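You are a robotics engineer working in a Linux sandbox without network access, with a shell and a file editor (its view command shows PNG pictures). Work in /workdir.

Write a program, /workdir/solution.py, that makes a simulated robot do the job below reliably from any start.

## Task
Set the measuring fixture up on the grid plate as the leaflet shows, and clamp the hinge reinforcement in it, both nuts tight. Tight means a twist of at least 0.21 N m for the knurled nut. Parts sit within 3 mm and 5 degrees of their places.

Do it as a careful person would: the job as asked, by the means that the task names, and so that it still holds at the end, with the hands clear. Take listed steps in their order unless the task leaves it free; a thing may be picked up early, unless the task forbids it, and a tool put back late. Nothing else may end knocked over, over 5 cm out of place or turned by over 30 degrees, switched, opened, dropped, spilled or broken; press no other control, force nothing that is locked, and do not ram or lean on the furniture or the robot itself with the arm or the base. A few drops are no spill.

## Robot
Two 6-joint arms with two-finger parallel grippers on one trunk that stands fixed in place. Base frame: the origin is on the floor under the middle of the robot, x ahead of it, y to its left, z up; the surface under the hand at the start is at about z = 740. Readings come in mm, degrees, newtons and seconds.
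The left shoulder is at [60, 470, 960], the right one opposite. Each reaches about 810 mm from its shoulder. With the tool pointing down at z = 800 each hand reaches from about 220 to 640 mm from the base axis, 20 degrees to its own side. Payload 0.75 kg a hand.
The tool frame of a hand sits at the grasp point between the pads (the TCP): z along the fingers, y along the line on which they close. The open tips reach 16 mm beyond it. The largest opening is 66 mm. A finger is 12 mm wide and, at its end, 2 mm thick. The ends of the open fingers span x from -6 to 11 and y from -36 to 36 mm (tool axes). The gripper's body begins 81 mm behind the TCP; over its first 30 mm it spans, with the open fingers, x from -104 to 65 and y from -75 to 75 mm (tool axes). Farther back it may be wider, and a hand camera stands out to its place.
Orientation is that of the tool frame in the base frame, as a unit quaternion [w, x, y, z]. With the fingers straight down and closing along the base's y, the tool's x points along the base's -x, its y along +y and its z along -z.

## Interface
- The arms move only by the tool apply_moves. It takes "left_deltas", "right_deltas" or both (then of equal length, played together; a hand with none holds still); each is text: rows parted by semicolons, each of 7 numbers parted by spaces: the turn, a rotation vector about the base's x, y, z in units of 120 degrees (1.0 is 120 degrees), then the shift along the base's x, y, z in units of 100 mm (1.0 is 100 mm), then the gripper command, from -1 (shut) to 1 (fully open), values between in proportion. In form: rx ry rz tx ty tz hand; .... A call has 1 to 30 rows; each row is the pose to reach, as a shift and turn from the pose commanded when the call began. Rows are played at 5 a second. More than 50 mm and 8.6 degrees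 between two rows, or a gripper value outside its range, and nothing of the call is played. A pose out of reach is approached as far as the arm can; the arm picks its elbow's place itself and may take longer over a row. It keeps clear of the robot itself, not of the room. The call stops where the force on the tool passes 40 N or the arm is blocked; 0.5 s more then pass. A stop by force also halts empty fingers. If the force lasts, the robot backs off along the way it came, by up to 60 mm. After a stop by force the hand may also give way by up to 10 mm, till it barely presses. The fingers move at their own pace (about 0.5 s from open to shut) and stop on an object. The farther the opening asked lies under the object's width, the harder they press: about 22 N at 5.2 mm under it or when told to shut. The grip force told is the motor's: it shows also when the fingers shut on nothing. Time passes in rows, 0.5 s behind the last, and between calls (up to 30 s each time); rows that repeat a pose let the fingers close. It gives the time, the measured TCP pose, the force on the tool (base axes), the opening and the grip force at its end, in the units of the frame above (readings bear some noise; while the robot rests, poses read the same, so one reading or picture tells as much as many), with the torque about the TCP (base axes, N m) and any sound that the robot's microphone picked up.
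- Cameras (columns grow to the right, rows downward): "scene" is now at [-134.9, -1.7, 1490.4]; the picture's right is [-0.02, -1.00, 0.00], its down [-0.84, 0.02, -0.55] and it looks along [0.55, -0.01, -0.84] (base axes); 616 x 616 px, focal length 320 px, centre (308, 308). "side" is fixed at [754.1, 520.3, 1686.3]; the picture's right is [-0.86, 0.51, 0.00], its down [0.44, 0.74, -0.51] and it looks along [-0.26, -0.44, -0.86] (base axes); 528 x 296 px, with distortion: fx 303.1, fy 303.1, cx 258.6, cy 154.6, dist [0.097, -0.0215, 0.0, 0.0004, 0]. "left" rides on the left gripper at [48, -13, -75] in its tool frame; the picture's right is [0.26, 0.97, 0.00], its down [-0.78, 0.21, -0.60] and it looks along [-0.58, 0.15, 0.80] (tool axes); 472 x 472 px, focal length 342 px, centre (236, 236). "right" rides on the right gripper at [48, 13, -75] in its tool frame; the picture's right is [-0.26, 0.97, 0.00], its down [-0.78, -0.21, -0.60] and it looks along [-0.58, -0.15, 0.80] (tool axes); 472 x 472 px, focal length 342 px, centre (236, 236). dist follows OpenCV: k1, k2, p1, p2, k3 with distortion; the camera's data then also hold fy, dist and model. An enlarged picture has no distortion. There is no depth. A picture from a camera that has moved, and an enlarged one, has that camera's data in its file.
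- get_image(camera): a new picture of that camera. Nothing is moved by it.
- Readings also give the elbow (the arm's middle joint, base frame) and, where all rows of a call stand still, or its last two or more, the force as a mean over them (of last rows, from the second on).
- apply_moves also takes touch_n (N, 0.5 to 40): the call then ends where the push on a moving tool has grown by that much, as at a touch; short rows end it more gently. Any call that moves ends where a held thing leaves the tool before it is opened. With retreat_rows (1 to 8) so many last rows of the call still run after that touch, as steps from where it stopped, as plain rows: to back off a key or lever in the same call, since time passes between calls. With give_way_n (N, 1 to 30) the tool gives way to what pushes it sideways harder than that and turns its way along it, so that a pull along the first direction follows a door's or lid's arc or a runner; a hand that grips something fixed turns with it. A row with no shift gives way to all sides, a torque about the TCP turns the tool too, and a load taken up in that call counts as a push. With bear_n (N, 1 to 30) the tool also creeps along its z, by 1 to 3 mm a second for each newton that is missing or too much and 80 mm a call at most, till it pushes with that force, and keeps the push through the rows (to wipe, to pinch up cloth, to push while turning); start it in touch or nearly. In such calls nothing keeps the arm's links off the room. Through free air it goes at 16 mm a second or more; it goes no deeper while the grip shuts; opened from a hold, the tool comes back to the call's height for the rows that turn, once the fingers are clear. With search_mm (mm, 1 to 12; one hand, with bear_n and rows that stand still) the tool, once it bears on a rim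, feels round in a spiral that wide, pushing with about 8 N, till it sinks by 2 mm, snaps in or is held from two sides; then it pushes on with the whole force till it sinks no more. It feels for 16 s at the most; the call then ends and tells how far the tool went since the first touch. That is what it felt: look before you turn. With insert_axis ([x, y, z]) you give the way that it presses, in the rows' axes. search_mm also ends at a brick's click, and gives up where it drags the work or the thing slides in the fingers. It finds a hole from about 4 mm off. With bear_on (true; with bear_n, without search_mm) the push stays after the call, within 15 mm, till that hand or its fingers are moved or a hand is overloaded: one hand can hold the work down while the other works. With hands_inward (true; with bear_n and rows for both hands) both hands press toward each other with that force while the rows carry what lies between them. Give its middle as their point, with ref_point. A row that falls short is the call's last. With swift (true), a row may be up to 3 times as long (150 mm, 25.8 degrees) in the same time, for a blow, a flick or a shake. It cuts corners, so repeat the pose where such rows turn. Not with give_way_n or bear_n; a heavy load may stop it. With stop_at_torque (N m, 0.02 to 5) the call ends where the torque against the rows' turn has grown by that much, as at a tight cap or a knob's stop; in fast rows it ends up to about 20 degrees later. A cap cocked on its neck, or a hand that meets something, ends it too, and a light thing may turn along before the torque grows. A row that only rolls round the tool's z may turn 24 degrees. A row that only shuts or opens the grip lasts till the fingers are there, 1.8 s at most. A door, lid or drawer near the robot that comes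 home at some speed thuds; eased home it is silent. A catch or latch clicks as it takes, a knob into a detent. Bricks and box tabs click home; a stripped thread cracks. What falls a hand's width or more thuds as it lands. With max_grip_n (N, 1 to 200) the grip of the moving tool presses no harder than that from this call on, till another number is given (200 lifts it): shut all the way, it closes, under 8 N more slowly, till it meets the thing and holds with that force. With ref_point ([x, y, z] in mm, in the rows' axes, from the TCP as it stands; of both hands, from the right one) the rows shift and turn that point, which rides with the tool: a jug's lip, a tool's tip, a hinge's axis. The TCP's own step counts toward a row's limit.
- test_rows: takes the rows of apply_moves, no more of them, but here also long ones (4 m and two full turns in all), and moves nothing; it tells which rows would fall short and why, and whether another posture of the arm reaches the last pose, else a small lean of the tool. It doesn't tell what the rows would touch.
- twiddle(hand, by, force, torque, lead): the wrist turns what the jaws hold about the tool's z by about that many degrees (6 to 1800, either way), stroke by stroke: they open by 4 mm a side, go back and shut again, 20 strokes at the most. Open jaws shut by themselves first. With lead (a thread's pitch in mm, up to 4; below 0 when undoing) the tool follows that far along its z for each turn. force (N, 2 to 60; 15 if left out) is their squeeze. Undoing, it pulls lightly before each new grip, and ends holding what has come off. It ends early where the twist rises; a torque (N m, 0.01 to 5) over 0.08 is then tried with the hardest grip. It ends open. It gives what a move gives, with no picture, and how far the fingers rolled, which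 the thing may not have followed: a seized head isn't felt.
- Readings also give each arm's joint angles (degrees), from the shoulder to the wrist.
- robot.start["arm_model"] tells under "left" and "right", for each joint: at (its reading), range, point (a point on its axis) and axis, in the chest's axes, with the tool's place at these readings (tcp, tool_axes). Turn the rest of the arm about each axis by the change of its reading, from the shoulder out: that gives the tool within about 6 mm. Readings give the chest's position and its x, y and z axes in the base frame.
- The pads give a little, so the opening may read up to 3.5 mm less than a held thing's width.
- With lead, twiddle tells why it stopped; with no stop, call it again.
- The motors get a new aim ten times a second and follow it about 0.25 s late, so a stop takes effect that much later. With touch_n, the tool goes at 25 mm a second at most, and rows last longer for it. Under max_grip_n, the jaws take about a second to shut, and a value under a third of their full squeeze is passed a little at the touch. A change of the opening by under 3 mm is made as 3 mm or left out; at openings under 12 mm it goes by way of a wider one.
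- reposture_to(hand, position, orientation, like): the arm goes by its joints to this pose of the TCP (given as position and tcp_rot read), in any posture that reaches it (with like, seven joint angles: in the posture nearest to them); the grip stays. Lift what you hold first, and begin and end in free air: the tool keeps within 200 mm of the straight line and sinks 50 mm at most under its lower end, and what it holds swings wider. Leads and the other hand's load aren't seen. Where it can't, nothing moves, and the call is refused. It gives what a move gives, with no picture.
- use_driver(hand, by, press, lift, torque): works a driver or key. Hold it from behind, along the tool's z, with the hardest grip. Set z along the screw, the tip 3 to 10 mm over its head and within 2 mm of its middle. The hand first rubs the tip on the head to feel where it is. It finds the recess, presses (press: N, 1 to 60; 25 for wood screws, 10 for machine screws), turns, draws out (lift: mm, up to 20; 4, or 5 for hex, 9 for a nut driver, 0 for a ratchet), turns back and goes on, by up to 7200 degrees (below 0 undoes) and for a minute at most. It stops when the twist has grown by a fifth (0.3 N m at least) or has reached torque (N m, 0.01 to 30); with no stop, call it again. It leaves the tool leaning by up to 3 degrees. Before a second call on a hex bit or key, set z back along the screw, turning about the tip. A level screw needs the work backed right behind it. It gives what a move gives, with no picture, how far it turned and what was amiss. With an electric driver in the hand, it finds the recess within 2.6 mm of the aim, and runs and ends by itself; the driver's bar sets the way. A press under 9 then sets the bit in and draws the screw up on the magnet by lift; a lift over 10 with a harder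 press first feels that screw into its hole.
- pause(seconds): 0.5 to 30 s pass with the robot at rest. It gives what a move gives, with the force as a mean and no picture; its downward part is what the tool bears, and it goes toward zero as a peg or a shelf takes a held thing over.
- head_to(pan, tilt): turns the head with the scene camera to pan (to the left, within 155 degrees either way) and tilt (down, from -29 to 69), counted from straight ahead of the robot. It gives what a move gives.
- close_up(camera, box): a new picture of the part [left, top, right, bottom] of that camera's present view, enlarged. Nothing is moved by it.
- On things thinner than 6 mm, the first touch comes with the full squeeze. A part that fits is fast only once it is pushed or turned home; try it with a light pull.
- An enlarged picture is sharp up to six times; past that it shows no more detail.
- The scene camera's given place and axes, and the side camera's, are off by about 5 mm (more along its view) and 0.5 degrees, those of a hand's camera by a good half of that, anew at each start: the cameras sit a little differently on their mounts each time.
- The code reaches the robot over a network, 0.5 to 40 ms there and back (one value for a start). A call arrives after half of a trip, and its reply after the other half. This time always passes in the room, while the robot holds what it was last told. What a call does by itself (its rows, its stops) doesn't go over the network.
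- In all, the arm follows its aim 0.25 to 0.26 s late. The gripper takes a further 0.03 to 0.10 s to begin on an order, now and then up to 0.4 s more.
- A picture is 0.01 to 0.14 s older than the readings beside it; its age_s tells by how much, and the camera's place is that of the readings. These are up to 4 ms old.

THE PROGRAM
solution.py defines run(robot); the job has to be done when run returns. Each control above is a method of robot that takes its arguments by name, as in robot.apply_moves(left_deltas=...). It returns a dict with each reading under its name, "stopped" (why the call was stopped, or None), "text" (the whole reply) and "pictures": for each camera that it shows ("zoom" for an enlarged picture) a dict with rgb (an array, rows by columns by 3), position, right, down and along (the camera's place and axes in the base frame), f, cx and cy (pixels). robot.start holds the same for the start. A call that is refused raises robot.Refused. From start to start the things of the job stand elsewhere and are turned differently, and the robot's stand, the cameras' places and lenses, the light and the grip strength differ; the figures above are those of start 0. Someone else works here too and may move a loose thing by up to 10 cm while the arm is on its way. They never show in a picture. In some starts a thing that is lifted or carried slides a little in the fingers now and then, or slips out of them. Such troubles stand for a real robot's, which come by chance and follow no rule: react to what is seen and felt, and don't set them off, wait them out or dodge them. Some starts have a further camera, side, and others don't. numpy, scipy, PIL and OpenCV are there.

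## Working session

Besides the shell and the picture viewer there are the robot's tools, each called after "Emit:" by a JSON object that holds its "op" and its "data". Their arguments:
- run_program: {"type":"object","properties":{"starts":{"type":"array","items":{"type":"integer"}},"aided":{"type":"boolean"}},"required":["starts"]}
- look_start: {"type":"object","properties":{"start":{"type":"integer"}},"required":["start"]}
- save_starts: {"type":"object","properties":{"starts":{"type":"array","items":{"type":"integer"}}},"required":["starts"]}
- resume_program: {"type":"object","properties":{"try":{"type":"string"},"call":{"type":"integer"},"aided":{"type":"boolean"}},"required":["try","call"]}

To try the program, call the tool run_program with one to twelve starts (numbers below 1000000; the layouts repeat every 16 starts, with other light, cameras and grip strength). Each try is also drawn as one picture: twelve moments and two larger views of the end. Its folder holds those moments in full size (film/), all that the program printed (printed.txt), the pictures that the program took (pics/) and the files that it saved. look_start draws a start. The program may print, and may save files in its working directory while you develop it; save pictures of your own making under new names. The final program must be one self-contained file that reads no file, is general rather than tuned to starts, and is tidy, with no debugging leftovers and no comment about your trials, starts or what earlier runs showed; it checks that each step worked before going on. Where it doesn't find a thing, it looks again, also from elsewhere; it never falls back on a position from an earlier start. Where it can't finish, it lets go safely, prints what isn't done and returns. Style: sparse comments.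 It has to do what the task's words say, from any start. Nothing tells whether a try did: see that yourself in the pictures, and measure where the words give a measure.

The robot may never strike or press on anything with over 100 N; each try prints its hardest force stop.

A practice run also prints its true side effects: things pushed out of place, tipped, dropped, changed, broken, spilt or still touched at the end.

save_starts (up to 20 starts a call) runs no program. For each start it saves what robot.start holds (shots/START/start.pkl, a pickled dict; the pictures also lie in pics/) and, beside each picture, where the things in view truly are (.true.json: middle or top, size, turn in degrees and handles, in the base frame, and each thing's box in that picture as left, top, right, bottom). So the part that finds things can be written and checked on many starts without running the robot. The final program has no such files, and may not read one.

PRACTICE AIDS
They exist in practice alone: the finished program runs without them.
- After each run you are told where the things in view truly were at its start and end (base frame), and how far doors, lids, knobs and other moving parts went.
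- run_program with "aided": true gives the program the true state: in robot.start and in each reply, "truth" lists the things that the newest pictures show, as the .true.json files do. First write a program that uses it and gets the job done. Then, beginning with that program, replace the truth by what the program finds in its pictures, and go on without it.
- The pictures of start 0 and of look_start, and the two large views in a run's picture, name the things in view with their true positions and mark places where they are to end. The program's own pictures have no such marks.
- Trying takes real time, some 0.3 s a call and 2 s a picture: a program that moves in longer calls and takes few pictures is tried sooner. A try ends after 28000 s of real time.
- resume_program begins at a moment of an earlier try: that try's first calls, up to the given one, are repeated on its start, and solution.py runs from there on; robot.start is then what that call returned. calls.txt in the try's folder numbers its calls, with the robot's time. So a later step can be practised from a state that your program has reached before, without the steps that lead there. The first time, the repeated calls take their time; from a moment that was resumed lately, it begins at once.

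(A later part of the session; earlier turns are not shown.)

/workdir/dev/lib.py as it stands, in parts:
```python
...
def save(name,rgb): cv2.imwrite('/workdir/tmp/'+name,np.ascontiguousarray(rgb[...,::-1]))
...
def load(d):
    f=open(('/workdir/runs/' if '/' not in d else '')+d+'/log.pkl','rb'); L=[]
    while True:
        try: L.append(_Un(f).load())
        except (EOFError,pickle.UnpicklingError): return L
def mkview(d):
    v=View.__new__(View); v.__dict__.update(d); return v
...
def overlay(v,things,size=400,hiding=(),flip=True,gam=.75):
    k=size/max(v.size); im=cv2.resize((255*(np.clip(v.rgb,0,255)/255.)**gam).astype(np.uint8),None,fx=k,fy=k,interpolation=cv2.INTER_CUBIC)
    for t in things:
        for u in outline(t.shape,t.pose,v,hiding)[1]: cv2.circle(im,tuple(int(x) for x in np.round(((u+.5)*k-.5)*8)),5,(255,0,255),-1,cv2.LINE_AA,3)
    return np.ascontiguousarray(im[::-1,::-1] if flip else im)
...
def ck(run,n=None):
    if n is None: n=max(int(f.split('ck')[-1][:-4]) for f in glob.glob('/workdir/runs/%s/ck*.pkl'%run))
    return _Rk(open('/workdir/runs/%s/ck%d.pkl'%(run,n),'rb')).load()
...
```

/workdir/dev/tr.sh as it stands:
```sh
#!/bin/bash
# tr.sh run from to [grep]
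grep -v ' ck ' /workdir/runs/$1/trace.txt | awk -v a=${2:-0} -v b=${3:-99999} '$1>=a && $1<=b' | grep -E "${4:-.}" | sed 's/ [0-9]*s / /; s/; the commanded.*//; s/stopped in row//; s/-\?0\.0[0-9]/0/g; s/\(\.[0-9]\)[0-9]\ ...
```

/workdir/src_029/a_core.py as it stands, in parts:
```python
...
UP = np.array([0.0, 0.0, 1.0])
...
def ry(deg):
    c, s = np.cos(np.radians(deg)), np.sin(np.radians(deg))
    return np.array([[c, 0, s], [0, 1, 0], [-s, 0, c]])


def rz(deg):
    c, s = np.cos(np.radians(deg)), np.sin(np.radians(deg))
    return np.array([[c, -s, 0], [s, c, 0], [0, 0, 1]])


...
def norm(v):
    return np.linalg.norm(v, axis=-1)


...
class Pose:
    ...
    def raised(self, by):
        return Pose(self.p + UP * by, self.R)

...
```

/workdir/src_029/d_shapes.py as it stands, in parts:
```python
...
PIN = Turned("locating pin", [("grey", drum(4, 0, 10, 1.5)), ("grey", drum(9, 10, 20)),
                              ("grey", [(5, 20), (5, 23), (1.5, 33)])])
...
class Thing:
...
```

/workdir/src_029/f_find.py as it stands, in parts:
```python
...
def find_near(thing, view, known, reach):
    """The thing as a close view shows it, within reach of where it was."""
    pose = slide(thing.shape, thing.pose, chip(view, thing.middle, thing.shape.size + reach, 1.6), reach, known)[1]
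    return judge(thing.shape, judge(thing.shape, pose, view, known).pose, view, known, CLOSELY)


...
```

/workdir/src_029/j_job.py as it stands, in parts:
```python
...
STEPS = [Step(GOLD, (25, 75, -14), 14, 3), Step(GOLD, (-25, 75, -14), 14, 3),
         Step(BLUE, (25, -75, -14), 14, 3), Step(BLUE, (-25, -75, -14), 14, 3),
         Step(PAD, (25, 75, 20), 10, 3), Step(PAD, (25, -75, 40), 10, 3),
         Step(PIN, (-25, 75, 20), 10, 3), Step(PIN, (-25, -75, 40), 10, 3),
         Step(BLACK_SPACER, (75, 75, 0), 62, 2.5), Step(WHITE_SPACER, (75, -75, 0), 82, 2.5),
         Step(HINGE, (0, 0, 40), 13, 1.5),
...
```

```bash
cd /workdir && cat src/f_find.py; dev/tr.sh 029_start27 455 482 "." | cut -c1-200 | head -50
```

```text
# ---------------------------------------------------------------- finding things

# Log colour against the plate's grey (red over green, blue over green, brightness), and its scatter.
TONES = {"gold": ((0.2, -0.85, -0.75), (0.08, 0.2, 0.4)), "brass": ((0.2, -0.87, -0.75), (0.08, 0.2, 0.45)),
         "red": ((0.88, -0.2, -0.95), (0.22, 0.1, 0.42)), "blue": ((-0.43, 0.37, -0.85), (0.13, 0.16, 0.4)),
         "orange": ((0.62, -0.9, -0.58), (0.15, 0.3, 0.33)), "black": ((-0.07, -0.14, -1.62), (0.09, 0.11, 0.35)),
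         "white": ((0, -0.09, 0), (0.035, 0.06, 0.26)), "grey": ((-0.04, -0.06, -0.28), (0.06, 0.08, 0.25)),
         "dark": ((0, -0.04, -0.7), (0.04, 0.06, 0.22))}
TELLING = {GOLD: ["gold"], BLUE: ["blue"], PAD: ["red"], PIN: ["grey"], BLACK_SPACER: ["black"], WHITE_SPACER: ["white"],
           HINGE: ["dark", "grey"], FINGER: ["orange"], NUT: ["brass"], SPHERE: ["black", "white"]}
CLOSELY = (5, 5, 1, 0.5, 0.5, 5)
SEEN = 0.3


def tones(rgb):
    logs = np.log(np.asarray(rgb, np.float32) + 6)
    return np.stack([logs[..., 0] - logs[..., 1], logs[..., 2] - logs[..., 1], logs.mean(-1)], -1)


def plate_tone(view, plate):
    uv = view.project(plate(GRID[:3, 1:].reshape(-1, 3) + [25, 25, 0]))
    return np.median(tones(sample(view.rgb, uv[None]))[0][view.inside(uv)], axis=0)


def table_tone(view, plate):
    """The table's colour against the plate's."""
    uv = view.project(plate(box(np.arange(-130, 140, 20), (-195, -185, -175, 175, 185, 195), (-20,))))
    return np.median(tones(sample(view.rgb, uv[None]))[0][view.inside(uv)], axis=0) - plate_tone(view, plate)


def likeness(tone, colour, shade=0.0):
    """From 0 to 1; a tone may be darker by shade at no cost."""
    mean, scatter = TONES[colour]
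    miss = tone - mean
    miss[..., 2] += np.clip(-miss[..., 2], 0, shade)
    return 1 / (1 + (norm(miss / scatter) / 2.4) ** 8)


def colour_match(shape, pose, view, hiding=()):
    """How well the view has the shape's colours where this pose puts them, from 0 to 1."""
    points = pose(shape.patches)
    uv = view.project(points)
    shows = (~shape.blocks(shape.skin, pose.local(view.pose.p)) & view.inside(uv)
             & ~hidden(points, view.pose.p, hiding))
    tone = tones(sample(view.rgb, uv[None]))[0] - view.grey
    picks = [(colour, shows & (shape.colours == colour)) for colour in TELLING.get(shape, shape.colours[:1])]
    return min([np.percentile(likeness(tone[pick], colour, view.shade), 40)
                for colour, pick in picks if pick.sum() > 3] or [0])


def bores_show(shape, pose, view, hiding=()):
    """1 if the bores that face the camera stand out from the faces around them, down to 0.5."""
    marks = [1.0]
    for mouth, out in shape.bores:
        if unit(pose.local(view.pose.p) - mouth) @ out > 0.3 and not hidden(pose([mouth + out]), view.pose.p, hiding)[0]:
            inner, outer = (tones(sample(view.rgb, view.project(pose(circle(r, mouth)))[None]))[0] for r in (2.5, 7.5))
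            marks.append(np.clip(np.percentile(norm(inner - np.median(outer, axis=0)), 70) / 0.4, 0, 1))
    return 0.5 + 0.5 * min(marks)


def resting(shape, R, xy, level):
    """The pose with these axes in which the shape rests on a level, its middle over xy."""
    return Pose([*(np.asarray(xy)[:2] - (R @ shape.middle)[:2]), level - (shape.corners @ R[2]).min()], R)


def lying(shape):
    return ry(85.6 if shape is SPHERE else 90)


def stances(shape):
    """The ways in which a part can rest on a flat top."""
    if shape is HINGE:
        return [rz(yaw) for yaw in range(0, 360, 6)]
    if shape is FINGER:
        return [rz(yaw) @ R for yaw in range(0, 360, 10) for R in (np.eye(3), rx(90))]
    ends = [np.eye(3)] + [rx(180)] * (shape in (GOLD, BLUE, PAD, NUT))
    return ends + [rz(yaw) @ lying(shape) for yaw in range(0, 180 if shape in REVERSIBLE else 360, 12)]


def leanings(shape):
    """The ways in which a part can lie with one end propped up."""
    tips = ([rx(pitch) for pitch in (-10, -5, 5, 10)] + [ry(-12), ry(12)] if shape is HINGE else
            [ry(pitch) for pitch in (-24, -12, 12, 24)] if shape is FINGER else
            [ry(90 + pitch) for pitch in (-50, -36, -24, -12, 12, 24, 36, 50)])
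    return [rz(yaw) @ tip for yaw in range(0, 360, 6 if shape is HINGE else 12) for tip in tips]


def leans(pose):
    return min(abs(pose.lean - rest) for rest in (0, 90, 180)) > 4.9


def level_under(point, things):
    """The height of the plate, rack or table under a point."""
    bases = [thing for thing in things if len(thing.shape.holes) and thing.distance(np.r_[point[:2], TABLE + 16]) < 0]
    return max([TABLE] + [thing.pose.p[2] + thing.shape.height for thing in bases])


def paint(mask, view, thing, grow, value):
    for solid in thing.shape.solids:
        points = thing.pose(solid.corners)
        if view.pose.local(points)[:, 2].min() > 5:
            hull = cv2.convexHull(view.project(points).round().astype(np.int32))
            cv2.fillConvexPoly(mask, hull, value)
            cv2.polylines(mask, [hull], True, value, max(1, int(2 * grow)))


def seeds(view, shapes, known):
    """Pixels at which something of a shape's colour stands out that no known thing accounts for."""
    scale = view.f / max(norm(view.on_level(view.size / 2, TABLE) - view.pose.p), 100)
    factor = min(1.0, 0.7 / scale)
    small = copy.copy(view)
    small.rgb = cv2.resize(view.rgb, None, fx=factor, fy=factor, interpolation=cv2.INTER_AREA)
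    small.f, small.centre, scale = view.f * factor, (view.centre + 0.5) * factor - 0.5, scale * factor
    tone = cv2.GaussianBlur(tones(small.rgb), (0, 0), 0.7)
    floor = small.on_level(np.dstack(np.meshgrid(np.arange(tone.shape[1]), np.arange(tone.shape[0]))), TABLE)
    free = ((floor[..., 0] > 205) & (floor[..., 0] < 930) & (abs(floor[..., 1]) < 740)).astype(np.uint8)
    tops = np.zeros_like(free)
    for thing in known:
        paint(free, small, thing, 2.5 * scale, 0)
    for thing in known:
        if len(thing.shape.holes):
            corners = thing.shape.solids[0].corners
            rim = thing.pose(corners[corners[:, 2] == thing.shape.height] * [0.96, 0.97, 1])
            cv2.fillConvexPoly(tops, cv2.convexHull(small.project(rim).round().astype(np.int32)), 1)
            for hole in thing.pose(thing.shape.holes):
                cv2.fillConvexPoly(tops, small.project(circle(7, hole)).round().astype(np.int32), 0)
    for thing in known:
        if not len(thing.shape.holes):
            paint(tops, small, thing, 2.5 * scale, 0)
    ground = tones(cv2.medianBlur(small.rgb, int(45 * scale) | 1))
    unlike = norm((tone - view.grey - view.table) / [0.04, 0.05, 0.5])
    bare = cv2.erode((unlike < 1).astype(np.uint8), np.ones((7, 7)))
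    table = np.zeros_like(free)
    if bare.any():
        cv2.fillConvexPoly(table, cv2.convexHull(cv2.findNonZero(bare)), 1)
    odd = np.clip(unlike - 1, 0, 1) * free * table + np.clip(norm((tone - ground) / [0.06, 0.08, 0.07]) - 1, 0, 1) * tops
    for shape in shapes:
        blobs = cv2.GaussianBlur((odd * likeness(tone - view.grey, TELLING[shape][0])).astype(np.float32), (0, 0), 6 * scale)
        peaks = (blobs == cv2.dilate(blobs, np.ones((int(24 * scale) | 1,) * 2))) & (blobs > 0.2)
        for row, col in np.argwhere(peaks):
            yield shape, (np.array([col, row]) + 0.5) / factor - 0.5, blobs[row, col]


def upright_like(pose, shape, like):
    """The same pose of a turned part, spun about its own axis to be nearest to another."""
    if not isinstance(shape, Turned):
        return pose
    return Pose(pose.p, between(like.R[:, 2], pose.R[:, 2]) @ like.R)


def apart(shape, a, b):
    """The distance and the angle between two poses of a part."""
    return norm(a(shape.middle) - b(shape.middle)), norm(turn_of(upright_like(a, shape, b).R @ b.R.T))


def agree(shape, a, b):
    distance, angle = apart(shape, a, b)
    return distance < 2.5 and angle < 3.2


def judge(shape, pose, view, known, spread=(5, 5, 0.3, 0.2, 0.2, 5)):
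    """Sharpens a pose in a view, and rates it by edges and colour."""
    if isinstance(shape, Turned) and 45 < pose.lean < 135:
        spread = (*spread[:5], 8)
    if leans(pose):
        spread = (5, 5, 2, 4, 4, 6)
    elif shape is SPHERE and in_hole(shape, pose):
        spread = (*spread[:3], 1.5, 1.5, 5)
    part = chip(view, pose(shape.middle), shape.size + 6, 2.5 if shape.size > 60 else 5)
    near = [thing for thing in known if norm(thing.middle - pose(shape.middle)) < thing.shape.size + shape.size + 150]
    pose, score, _ = refine(shape, pose, [part], spread, near)
    score *= max(colour_match(shape, pose, part, near), view.glare) * bores_show(shape, pose, part, near)
    return Thing(shape, pose, score, depth=PEGS[shape] if in_hole(shape, pose) else 0)


def find_near(thing, view, known, reach):
    """The thing as a close view shows it, within reach of where it was."""
    pose = slide(thing.shape, thing.pose, chip(view, thing.middle, thing.shape.size + reach, 1.6), reach, known)[1]
    return judge(thing.shape, judge(thing.shape, pose, view, known).pose, view, known, CLOSELY)


def key_point(shape):
    return shape.skin[shape.colours == TELLING[shape][0]].mean(0)


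def explain(shape, pixel, view, known, propped=False):
    """The best pose of a shape whose key point shows at about this pixel; if need be, propped up on something."""
    key = key_point(shape)
    centre = view.on_level(pixel, PLATE_TOP)
    near = [thing for thing in known if thing.distance(centre) < shape.size + 70]
    part, found = chip(view, centre, 1.3 * shape.size + 25, 1.0 if shape is HINGE else 1.6), []
    levels = {TABLE, level_under(view.on_level(pixel, PLATE_TOP + 12), near)}
    for level, R in itertools.product(levels, leanings(shape) if propped else stances(shape)):
        pose = resting(shape, R, centre, level)
        pose = pose.shifted(view.on_level(pixel, pose(key)[2]) - pose(key))
        score, pose = slide(shape, pose, part, 10 + 0.15 * shape.size, near)
        foot = pose(shape.corners[(shape.corners @ R[2]).argmin()] if propped else shape.middle)
        if abs(level_under(foot, near) - level) < 1:
            found.append((score, pose))
    for hole in np.vstack([thing.pose(thing.shape.holes) for thing in known]) if shape in PEGS and not propped else ():
        pose = Pose(hole - UP * PEGS[shape])
        if norm(view.on_level(pixel, pose(key)[2]) - pose(key)) < 20:
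            score, pose = slide(shape, pose, part, 2, near)
            found.append((score + 0.1, pose))

    def possible(thing):
        solid = [other for other in near if not (len(other.shape.holes) and in_hole(shape, thing.pose))]
        upper = thing.pose(shape.skin)[thing.pose(shape.skin)[:, 2] > thing.middle[2] - 4]
        return (not any(overlaps(thing, other, 5) for other in solid)
                and (not propped or any(other.distance(upper).min() < 8 for other in near)))

    found = [(score * bores_show(shape, pose, part) * (1 if pose.lean < 5 else 0.85), pose) for score, pose in found]
    best = [(score, pose) for score, pose in sorted(found, key=lambda item: -item[0])[:12] if possible(Thing(shape, pose))][:4]
    if shape is HINGE:
        best = [max((slide(shape, pose.nudged([0, 0, 0, 0, 0, yaw]), part, 5, near) for yaw in range(-4, 5)),
                    key=lambda item: item[0]) for _, pose in best[:2]]
    rated = [judge(shape, pose, view, known) for score, pose in best if score > 0.7 * best[0][0] > 0.12]
    return max(rated, key=lambda thing: thing.score - 0.08 * (thing.pose.lean > 5), default=Thing(shape, Pose(), 0.0))


def in_hole(shape, pose):
    return shape in PEGS and pose.lean < 8 and abs(pose.p[2] + PEGS[shape] - PLATE_TOP - 1) < 3


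def overlaps(a, b, depth=2.5):
    return (norm(a.middle - b.middle) < a.shape.size + b.shape.size
            and min(a.distance(b.pose(b.shape.skin)).min(), b.distance(a.pose(a.shape.skin)).min()) < -depth)


def discover(views, wanted, known, least=0.33, propped=False):
    """Finds the wanted shapes (a list with repeats) among the known things."""
    wanted, found, rated = list(wanted), [], []
    starts = [(*seed, view) for view in views for seed in seeds(view, set(wanted), known)]
    for shape, pixel, _, view in sorted(starts, key=lambda start: (-start[0].size, -start[2])):
        point, sure = view.on_level(pixel, TABLE), [thing for thing, _ in rated if thing.score > 0.55]
        margins = {v: min(*v.project(point), *(v.size - v.project(point))) / v.f for v in views}
        if (margins[view] > 0.5 * max(margins.values()) and not hidden(point[None], view.pose.p, sure)[0]
                and sum(thing.shape is shape and thing.score > 0.62 for thing in sure) < wanted.count(shape)):
            rated.append((explain(shape, pixel, view, known, propped), view))
    while rated:
        thing, view = rated.pop(int(np.argmax([thing.score * thing.shape.size ** 0.1 for thing, _ in rated])))
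        if thing.score < least or thing.shape not in wanted or any(overlaps(thing, other) for other in found):
            continue
        thing.score = min(thing.score, judge(thing.shape, thing.pose, view, known + found).score + 0.1)
        if thing.score >= least and share_shown(thing, view, known + found) > 0.3:
            found.append(thing)
            wanted.remove(thing.shape)
    return found


def share_shown(thing, view, hiding):
    """The share of a thing's outline that lies in the view and that nothing hides."""
    whole = thing.shape.edges(thing.pose.local(view.pose.p))
    points = np.vstack([part[0] for part in whole])
    points = thing.pose(points[~thing.shape.blocks(points, thing.pose.local(view.pose.p))])
    return np.mean(view.inside(view.project(points), 3) & ~hidden(points, view.pose.p, hiding))


def locate(shape, near, view, reach, yaws):
    """Finds a big thing that stands within reach of a pose."""
    part = chip(view, near(shape.middle), shape.size + reach, 1.0)
    tried = [slide(shape, near * Pose(R=rz(yaw)), part, reach) for yaw in yaws]
    pose = max(tried, key=lambda item: item[0])[1]
    pose, score, _ = refine(shape, pose, [part], (10, 10, 0.3, 0.1, 0.1, 3))
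    return Thing(shape, pose, score)
455 look [1.4 -1.4 -0.8] 0.2 0.5
458 look [-2.2 0.6 -0.3] -0.5 0.4
460 settle [0.6 0.2 0.4]
462 grasp [0.9 6.8 7.4] 43.6 29.6
463 STOP  4 (right hand): the force on the tool passed its limit at 40 N (the readings are from after the stop)
463 TROUBLE the right hand was stopped
465 STOP  4 (right hand): the force on the tool passed its limit at 40 N (the readings are from after the stop)
468 in hand 0.5 [-0.2 -0.1 1.5] [0.7 -0.1 -0.1]
469 STOP  4 (right hand): the force on the tool passed its limit at 40 N (the readings are from after the stop)
469 TROUBLE again the right arm was stopped on its way
470 in hand 0.5 [0 0 0.1] [0 0 0]
472 STOP  3 (right hand): the force on the tool passed its limit at 40 N (the readings are from after the stop)
472 TROUBLE again the right arm was stopped on its way
473 in hand 0.5 [0 0 0] [0 0 0]
475 STOP  5 (right hand): the force on the tool passed its limit at 40 N (the readings are from after the stop)
475 TROUBLE again the right arm was stopped on its way
476 in hand 0.5 [0 0 0] [0 0 0]
478 STOP  4 (right hand): the force on the tool passed its limit at 40 N (the readings are from after the stop)
478 TROUBLE again the right arm was stopped on its way
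```

```bash
cd /workdir && cat dev/q1.py; python3 dev/q1.py 029_start27 460 500 right | cut -c1-200; dev/tr.sh 029_start27 440 454 "=====|TROUBLE" | cut -c1-200; dev/tr.sh 029_start27 479 530 "." | cut -c1-160 | head -30
```

```text
"""q1.py run from to hand: calls with joints and force"""
from lib import *
run,a,b,hand=sys.argv[1],int(sys.argv[2]),int(sys.argv[3]),sys.argv[4]
cal=ck(run).cell.rig.calibration
for l in load(run):
    if l[0] in('apply_moves','reposture_to') and a<=l[3]<=b:
        q=read_joints(l[2],hand); rows=l[1].get(hand+'_deltas','').split(';'); last=np.array(rows[-1].split(),float) if rows[0] else np.zeros(7)
        print(l[3],len(rows),'cmd',np.round(last[3:6]*100,1),'q',np.round(q,1),'p',np.round(cal.tool(hand,q).p,1),'F',np.round(l[2][hand+'_wrist_force']),'STOP' if l[2]['stopped'] else '')
460 3 cmd [ 5.3 -4.5 -6.8] q [  1.   57.8  62.7 -32.3  24.   40.2] p [ 725.5 -516.7  763. ] F [-23.  -1.   7.] 
461 2 cmd [ 2.  -0.7 -2.6] q [  0.8  58.6  61.7 -31.9  24.2  39.8] p [ 727.8 -517.9  760.9] F [-24.  -0.   7.] 
462 4 cmd [0. 0. 0.] q [  0.8  58.7  61.4 -31.9  24.   39.7] p [ 729.2 -518.5  761.2] F [-20.  -1.   6.] 
463 6 cmd [12.8  0.4 74.3] q [  0.7  58.4  61.4 -30.3  24.4  37.9] p [ 728.1 -517.6  762.6] F [ 6.  1. -2.] STOP
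464 1 cmd [0. 0. 0.] q [  0.7  58.4  61.5 -30.   24.2  37.5] p [ 728.4 -517.2  762.7] F [-2. -0. -7.] 
465 5 cmd [-0.3 -0.5 36.6] q [  0.7  58.1  61.8 -29.9  24.8  37.5] p [ 726.1 -517.6  762.7] F [5. 0. 0.] STOP
466 1 cmd [0. 0. 0.] q [  0.7  58.1  61.8 -29.7  24.5  37.2] p [ 726.6 -517.1  763. ] F [ 1.  1. -7.] 
467 12 cmd [ 1.7 -0.4 36.6] q [  0.7  55.8  62.1 -27.8  26.2  35.3] p [ 727.5 -516.8  783.8] F [ 19.   0. -15.] 
469 30 cmd [-122.8  366.7  111.3] q [  0.7  55.5  62.2 -27.1  28.3  34.2] p [ 721.8 -518.3  782.5] F [-7.  0.  1.] STOP
471 1 cmd [0. 0. 0.] q [  0.7  55.6  62.2 -26.7  28.3  33.7] p [ 722.  -517.7  781.9] F [ 6.  1. -7.] 
472 30 cmd [-104.2  291.9   98.8] q [  0.7  55.5  62.4 -27.   29.2  34.1] p [ 718.5 -519.1  780.2] F [10.  0. -1.] STOP
474 1 cmd [0. 0. 0.] q [  0.7  55.5  62.6 -26.7  29.1  33.5] p [ 717.6 -518.5  778.4] F [ 0.  1. -6.] 
475 30 cmd [-102.8  291.9   99.7] q [  0.8  55.4  62.3 -25.4  33.2  31.9] p [ 707.3 -521.   774.6] F [ 2. -1.  1.] STOP
477 1 cmd [0. 0. 0.] q [  0.8  55.5  62.4 -25.1  32.7  31.4] p [ 707.8 -520.   773.6] F [ 2.  0. -7.] 
478 30 cmd [-107.9  313.9  100.4] q [  0.9  55.3  62.  -24.5  36.3  30.7] p [ 699.9 -521.5  772.8] F [ 8.  0. -1.] STOP
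479 1 cmd [0. 0. 0.] q [  0.9  55.3  62.2 -24.3  36.   30.4] p [ 699.7 -520.8  772. ] F [ 3.  1. -6.] 
480 3 cmd [ -1.1   0.1 -18.4] q [  0.9  55.8  61.7 -24.4  35.9  30.7] p [ 701.1 -521.1  770.1] F [-25.  -2.   3.] 
481 2 cmd [ 0.   0.  -4.5] q [  0.9  56.   61.5 -24.7  35.4  31.1] p [ 703.  -520.9  769.7] F [-21.  -1.   5.] 
482 2 cmd [ 0.   0.  -4.5] q [  0.9  56.2  61.4 -25.   34.9  31.5] p [ 704.5 -520.8  769.1] F [-15.  -1.   5.] 
483 2 cmd [0. 0. 0.] q [  0.9  56.2  61.4 -25.8  34.6  31.7] p [ 705.6 -521.9  769.8] F [-3. -1.  4.] 
484 20 cmd [-189.2  279.4  154.1] q [ 25.5  33.   70.4   5.2  72.2 -79.9] p [ 524.4 -236.3  912.5] F [20.  9. -2.] 
486 19 cmd [-274.4 -290.9   89.1] q [-14.8 -30.5 126.    0.   84.6   0.2] p [ 251.8 -520.4 1021.7] F [12. -2.  4.] 
498 28 cmd [ 427.9   27.9 -201.5] q [   1.2   44.6   75.   -19.6   33.2 -150.5] p [ 667.9 -505.3  809.8] F [-19.  -1.   4.] 
500 2 cmd [  7.3  -5.4 -13. ] q [   0.9   47.3   72.6  -20.1   32.5 -150.1] p [ 675.9 -508.8  797.4] F [-19.  -0.   4.] 
453 ===== hinge reinforcement 8.1 ((right 40) (right 15)) 0
485 inspect hinge reinforcement [9.8 7.9 5.1] 0.3 0.1
497 found 1 0 ((hinge reinforcement [707 -512 755] 0))
497 ===== hinge reinforcement 7.6 ((right 30) (right 15)) 0
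499 look [0.3 -0.7 -0.1] -0.5 0.4
502 look [0.3 -0.4 0] 0.1 0.5
504 settle [1.1 -0.4 0.7]
506 settle [0.3 0.6 0]
508 grasp [5.6 -6.6 8.2] 43.6 29.8
510 in hand 0.5 [-0.2 0.2 -0.5] [0 -0.3 0]
510 span (15.82)
514 in hand 0.6 [-0.1 0 0] [-0.3 0 -0.2]
517 down [-1.9 -0.5 -0.3] 0.2 2.5
521 look [-1.1 -1.2 -0.4] 0 0.5
525 ===== hinge reinforcement 1.1 ((right 15)) 0
527 look [-0.9 -0.7 0] 0.1 0.5
530 look [0.4 0 -1.0] -0.1 0.4
```

```bash
cd /workdir && cat dev/lib.py dev/rec.py dev/ed.py; dev/tr.sh 040_start5 425 440 "." | cut -c1-200
```

```text
import glob,os,pickle,sys
_here=os.path.dirname(os.path.abspath(__file__))
exec(compile(''.join(open(f).read() for f in sorted(glob.glob(_here+'/../src/*.py'))),'all_src','exec'))
np.set_printoptions(precision=2, suppress=True, linewidth=200)
def save(name,rgb): cv2.imwrite('/workdir/tmp/'+name,np.ascontiguousarray(rgb[...,::-1]))
def grid(ims,cols):
    h=max(i.shape[0] for i in ims);w=max(i.shape[1] for i in ims)
    M=np.zeros((((len(ims)+cols-1)//cols)*h,cols*w,3),np.uint8)
    for k,i in enumerate(ims): M[k//cols*h:k//cols*h+i.shape[0],k%cols*w:k%cols*w+i.shape[1]]=i
    return M
def load(d):
    f=open(('/workdir/runs/' if '/' not in d else '')+d+'/log.pkl','rb'); L=[]
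    while True:
        try: L.append(_Un(f).load())
        except (EOFError,pickle.UnpicklingError): return L
def mkview(d):
    v=View.__new__(View); v.__dict__.update(d); return v
class _Un(pickle.Unpickler):
    def persistent_load(s,i): return Pose(i[1],np.array(i[2]))
def rect(v,o,ex,ey,w,h,s=8,step=5,gam=.7):
    xs=np.arange(w[0]*s,w[1]*s)/s; ys=np.arange(h[1]*s,h[0]*s,-1)/s
    P=o+xs[None,:,None]*ex+ys[:,None,None]*ey
    im=sample(v.rgb,v.project(P)); im=(255*(im/255.)**gam).astype(np.uint8).copy()
    for x in range(int(np.ceil(w[0]/step))*step,int(w[1]),step):
        c=int((x-w[0])*s); im[::4,c]=(255,255,0); cv2.putText(im,str(x),(c+1,im.shape[0]-3),0,.33,(255,0,0),1)
    for y in range(int(np.ceil(h[0]/step))*step,int(h[1]),step):
        r=min(int((h[1]-y)*s),im.shape[0]-1); im[r,::4]=(255,255,0); cv2.putText(im,str(y),(0,r-2),0,.33,(255,0,0),1)
    return im
def side(v,X,w,h,s=8,step=5):
    d=np.r_[X[:2]-v.pose.p[:2],0]; d/=norm(d); return rect(v,np.r_[X[:2],0],np.cross(d,UP),UP,w,h,s,step)
def top(v,X,zz,w,h,s=8,yaw=0,step=5): return rect(v,np.r_[X[:2],zz],rz(yaw)@[0,-1,0],rz(yaw)@[1,0,0],w,h,s,step)
def survey_data(d):
    """calibration, scene views by name, hand views of parts, truth"""
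    d=glob.glob('/workdir/runs/00[67]_start%s'%d)[0]
    vals,pp,pR,sp,sR=pickle.load(open('/workdir/tmp/cal9.pkl','rb'))[d]
    cal=Calibration(Pose(pp,pR)); cal.values=vals; S={}; H=[]; T=None
    for l in load(d):
        if l[0]!='view': continue
        v=mkview(l[2])
        if isinstance(l[1],str):
            v.pose=Pose(sp,sR); S.setdefault(l[1],[]).append(v); T=T or l[3]
        else:
            v.pose=cal.tool(l[1][1],l[1][2])*cal.mount(l[1][1]); v.info=l[1]; v.tool=cal.tool(l[1][1],l[1][2]); H.append(v)
    return cal,S,H,T
LAY=[0,1,2,4,7,9,10,11,12,13,14,15]
KIND={'gold':GOLD,'blue':BLUE,'pad':PAD,'pin':PIN,'sphere':SPHERE,'black':BLACK_SPACER,'white':WHITE_SPACER,'nut':NUT,'finger':FINGER,'hinge':HINGE}
def kind(name): return [v for k,v in KIND.items() if k in name][0]
def overlay(v,things,size=400,hiding=(),flip=True,gam=.75):
    k=size/max(v.size); im=cv2.resize((255*(np.clip(v.rgb,0,255)/255.)**gam).astype(np.uint8),None,fx=k,fy=k,interpolation=cv2.INTER_CUBIC)
    for t in things:
        for u in outline(t.shape,t.pose,v,hiding)[1]: cv2.circle(im,tuple(int(x) for x in np.round(((u+.5)*k-.5)*8)),5,(255,0,255),-1,cv2.LINE_AA,3)
    return np.ascontiguousarray(im[::-1,::-1] if flip else im)
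def label(im,s): cv2.putText(im,s,(3,14),0,.45,(0,0,0),3); cv2.putText(im,s,(3,14),0,.45,(255,255,0),1); return im
SH={s.name:s for s in [*PARTS,*RACKS,PLATE,STUD,LEAFLET]}
class FakeArm(Arm):
    def __init__(s,rig,hand): s.rig,s.hand=rig,hand; p=Pose([250,520*SIDE[hand],1020],tool_axes(15*SIDE[hand],0)); s.q=ik(hand,p.p,p.R); s.gap=66; s.setbacks=[]
class FakeRig:
    def __init__(s,plate): s.calibration=Calibration(plate); s.arms={h:FakeArm(s,h) for h in SIDE}
def layout(L):
    things=[Thing(SH[n],Pose(p,R),placed=pl) for n,p,R,pl in pickle.load(open('/workdir/tmp/layouts.pkl','rb'))[L]]
    return FakeRig(things[0].pose),things
def tilt_of(p): return round(float(np.degrees(np.arccos(-p.R[2,2]))*np.sign(-p.R[2,0])))
def scatter(xs,ys,cols,xr,yr,size=260,title=''):
    im=np.full((size,size,3),255,np.uint8); f=lambda x,y:(int((x-xr[0])/(xr[1]-xr[0])*size),int((yr[1]-y)/(yr[1]-yr[0])*size))
    cv2.line(im,f(xr[0],0),f(xr[1],0),(150,)*3); cv2.line(im,f(0,yr[0]),f(0,yr[1]),(150,)*3); cv2.line(im,f(0,0),f(xr[1],xr[1]),(200,)*3); cv2.rectangle(im,(0,0),(size-1,size-1),(0,0,0))
    for x,y,c in zip(xs,ys,cols): cv2.circle(im,f(x,y),2,c,-1)
    return label(im,title)
class _Rk(pickle.Unpickler):
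    def persistent_load(s,i): return {'shape':lambda:SH[i[1]],'robot':lambda:None,'class':lambda:globals()[i[1]],'rgb':lambda:None}[i[0]]()
def ck(run,n=None):
    if n is None: n=max(int(f.split('ck')[-1][:-4]) for f in glob.glob('/workdir/runs/%s/ck*.pkl'%run))
    return _Rk(open('/workdir/runs/%s/ck%d.pkl'%(run,n),'rb')).load()
def trace(*a,**k): pass
def checkpoint(*a): pass
def tool_at(run,n,hand,cell): return cell.rig.calibration.tool(hand,read_joints([l for l in load(run) if l[0]=='apply_moves' and l[3]<=n][-1][2],hand))
import pickle as _pk, time as _tm, traceback as _tb
np.set_printoptions(precision=2, suppress=True, linewidth=200)
_REC=[]
class _Pk(_pk.Pickler):
    def persistent_id(s,o):
        if isinstance(o,Pose): return ('Pose',o.p.tolist(),o.R.tolist())
def _fmt(x):
    if isinstance(x,(float,np.floating)): return '%.2f'%x
    if isinstance(x,np.ndarray): return '['+' '.join(('%.1f' if abs(v)>=.095 and abs(v)<100 else '%.0f' if abs(v)>=100 else '%.2f')%v for v in x.ravel())+']'
    if isinstance(x,(list,tuple)): return '('+' '.join(_fmt(v) for v in x)+')'
    return str(x)
def trace(*items,view=None,things=()):
    r=_REC[0]; line='%d %.0fs '%(r.n,r.t)+' '.join(_fmt(i) for i in items)
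    r.txt.write(line+'\n'); r.txt.flush()
    if view is not None:
        d={k:v for k,v in view.__dict__.items() if k!='rgb'}; d['jpg']=cv2.imencode('.jpg',np.ascontiguousarray(view.rgb),[1,95])[1]
        r.note('view',line,d,[(t.shape.name,t.pose) for t in things])
class Recorder:
    def __init__(s, robot):
        s._r=robot; s.start=robot.start; s.Refused=robot.Refused; s.f=open('log.pkl','wb'); s.txt=open('trace.txt','w'); s.n=0; s.t=0; s.last=robot.start; s.real=0; s.t0=_tm.time()
        _REC[:]=[s]
    def note(s,*item):
        _Pk(s.f).dump(item); s.f.flush()
    def __getattr__(s,name):
        f=getattr(s._r,name)
        def g(**kw):
            if s.n>3600 or _tm.time()-s.t0>5400: raise SystemError("watchdog")
            t=_tm.time(); r=f(**kw); s.real+=_tm.time()-t; s.n+=1; s.t=r.get('t',s.t)
            if 'left_position' in r: s.last=r
            s.reply=r
            s.note(name,kw,{k:v for k,v in r.items() if k!='pictures'},s.n)
            if r.get('stopped'): trace('STOP',r['stopped'])
            txt=r.get('text','')
            for ln in txt.splitlines():
                if 'sound' in ln.lower() or 'heard' in ln.lower(): trace('SOUND',ln[:150])
            return r
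        return g
_SHAPES={s.name:s for s in [*PARTS,*RACKS,PLATE,STUD,LEAFLET]}
class _Ck(_pk.Pickler):
    def persistent_id(s,o):
        if isinstance(o,Shape): return ('shape',o.name)
        if isinstance(o,Recorder): return ('robot',)
        if isinstance(o,type) and o.__module__==Pose.__module__: return ('class',o.__name__)
        if isinstance(o,np.ndarray) and o.dtype==np.uint8 and o.size>1e4: return ('rgb',)
    def reducer_override(s,o):
        if not isinstance(o,type) and type(o).__module__==Pose.__module__ and hasattr(o,'__dict__') and not callable(o) or isinstance(o,Pose):
            return (object.__new__,(type(o),),o.__dict__)
        return NotImplemented
class _Rk(_pk.Unpickler):
    def persistent_load(s,i): return {'shape':lambda:_SHAPES[i[1]],'robot':lambda:_REC[0],'class':lambda:globals()[i[1]],'rgb':lambda:None}[i[0]]()
def checkpoint(obj):
    n=_REC[0].n; _Ck(open('ck%d.pkl'%n,'wb')).dump(obj); trace('ck',n)
def restore(run,n):
    _REC[0].n=n; return _Rk(open('/workdir/runs/%s/ck%d.pkl'%(run,n),'rb')).load()
def sub(f,a,b,c=1):
    f='/workdir/src/'+f; s=open(f).read(); assert a in s,(f,a); open(f,'w').write(s.replace(a,b,c))
def cut(f,a,b,new):
    f='/workdir/src/'+f; s=open(f).read(); i=s.index(a); j=s.index(b,i) if b else len(s); open(f,'w').write(s[:i]+new+s[j:])
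425 in hand 0.8 [0 0 0] [0 0.3 0]
428 home [-0.2 -0.2 0] 0.4 1.3 [1.5 -0.6 5.3]
432 look [5.1 -0.6 -0.2] 0 0.2
432 TRIAL H pin 22 783 [0.8 0.8 2.2] LOST
432 TROUBLE the locating pin is not where it was
435 inspect locating pin [3.1 0.7 5.0] 0.8 0.3
```

```bash
cd /workdir/dev && cat > t1.py <<'E'
from lib import *
run='040_start5'
ks=sorted(int(f.split('ck')[-1][:-4]) for f in glob.glob('/workdir/runs/%s/ck*.pkl'%run)); n=max(k for k in ks if k<=432)
job=ck(run,n); cell=job.cell
V=[l for l in load(run) if l[0]=='view' and l[1].startswith('435 ')][0]
d=dict(V[2]); d['rgb']=cv2.imdecode(d.pop('jpg'),1); v=mkview(d)
seat=min((job.seat(s) for s in STEPS if s.shape is PIN),key=lambda p:norm(p.p-V[3][0][1].p))
known=[t for t in cell.things if not (t.shape is PIN and norm(t.pose.p-seat.p)<20)]
G=[seat.raised(10)*Pose(R=rz(a)@ry(t))*Pose(-UP*4) for a in range(0,360,60) for t in (10,)]+[seat.raised(r) for r in (0,5,10)]
res=[find_near(Thing(PIN,g),v,known,3) for g in G]
for r in res: print(round(r.score,2),r.pose.p-seat.p,round(r.pose.lean,1))
b=max(res,key=lambda r:r.score)
save('a.png',overlay(v,[b],500))
E
python3 t1.py
```

```text
0.81 [-1.12  0.4   5.04] 13.8
0.8 [-1.16  0.43  5.07] 13.9
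0.46 [ 2.03 -1.03  4.34] 5.5
0.23 [0.67 3.33 3.53] 8.3
0.16 [3.42 2.24 6.61] 11.4
0.29 [-0.64  2.76  6.13] 3.6
0.07 [-3.53  2.56 -0.13] 0.1
0.31 [3.07 0.65 4.96] 0.1
0.2 [-0.05  3.56  9.71] 0.0
```

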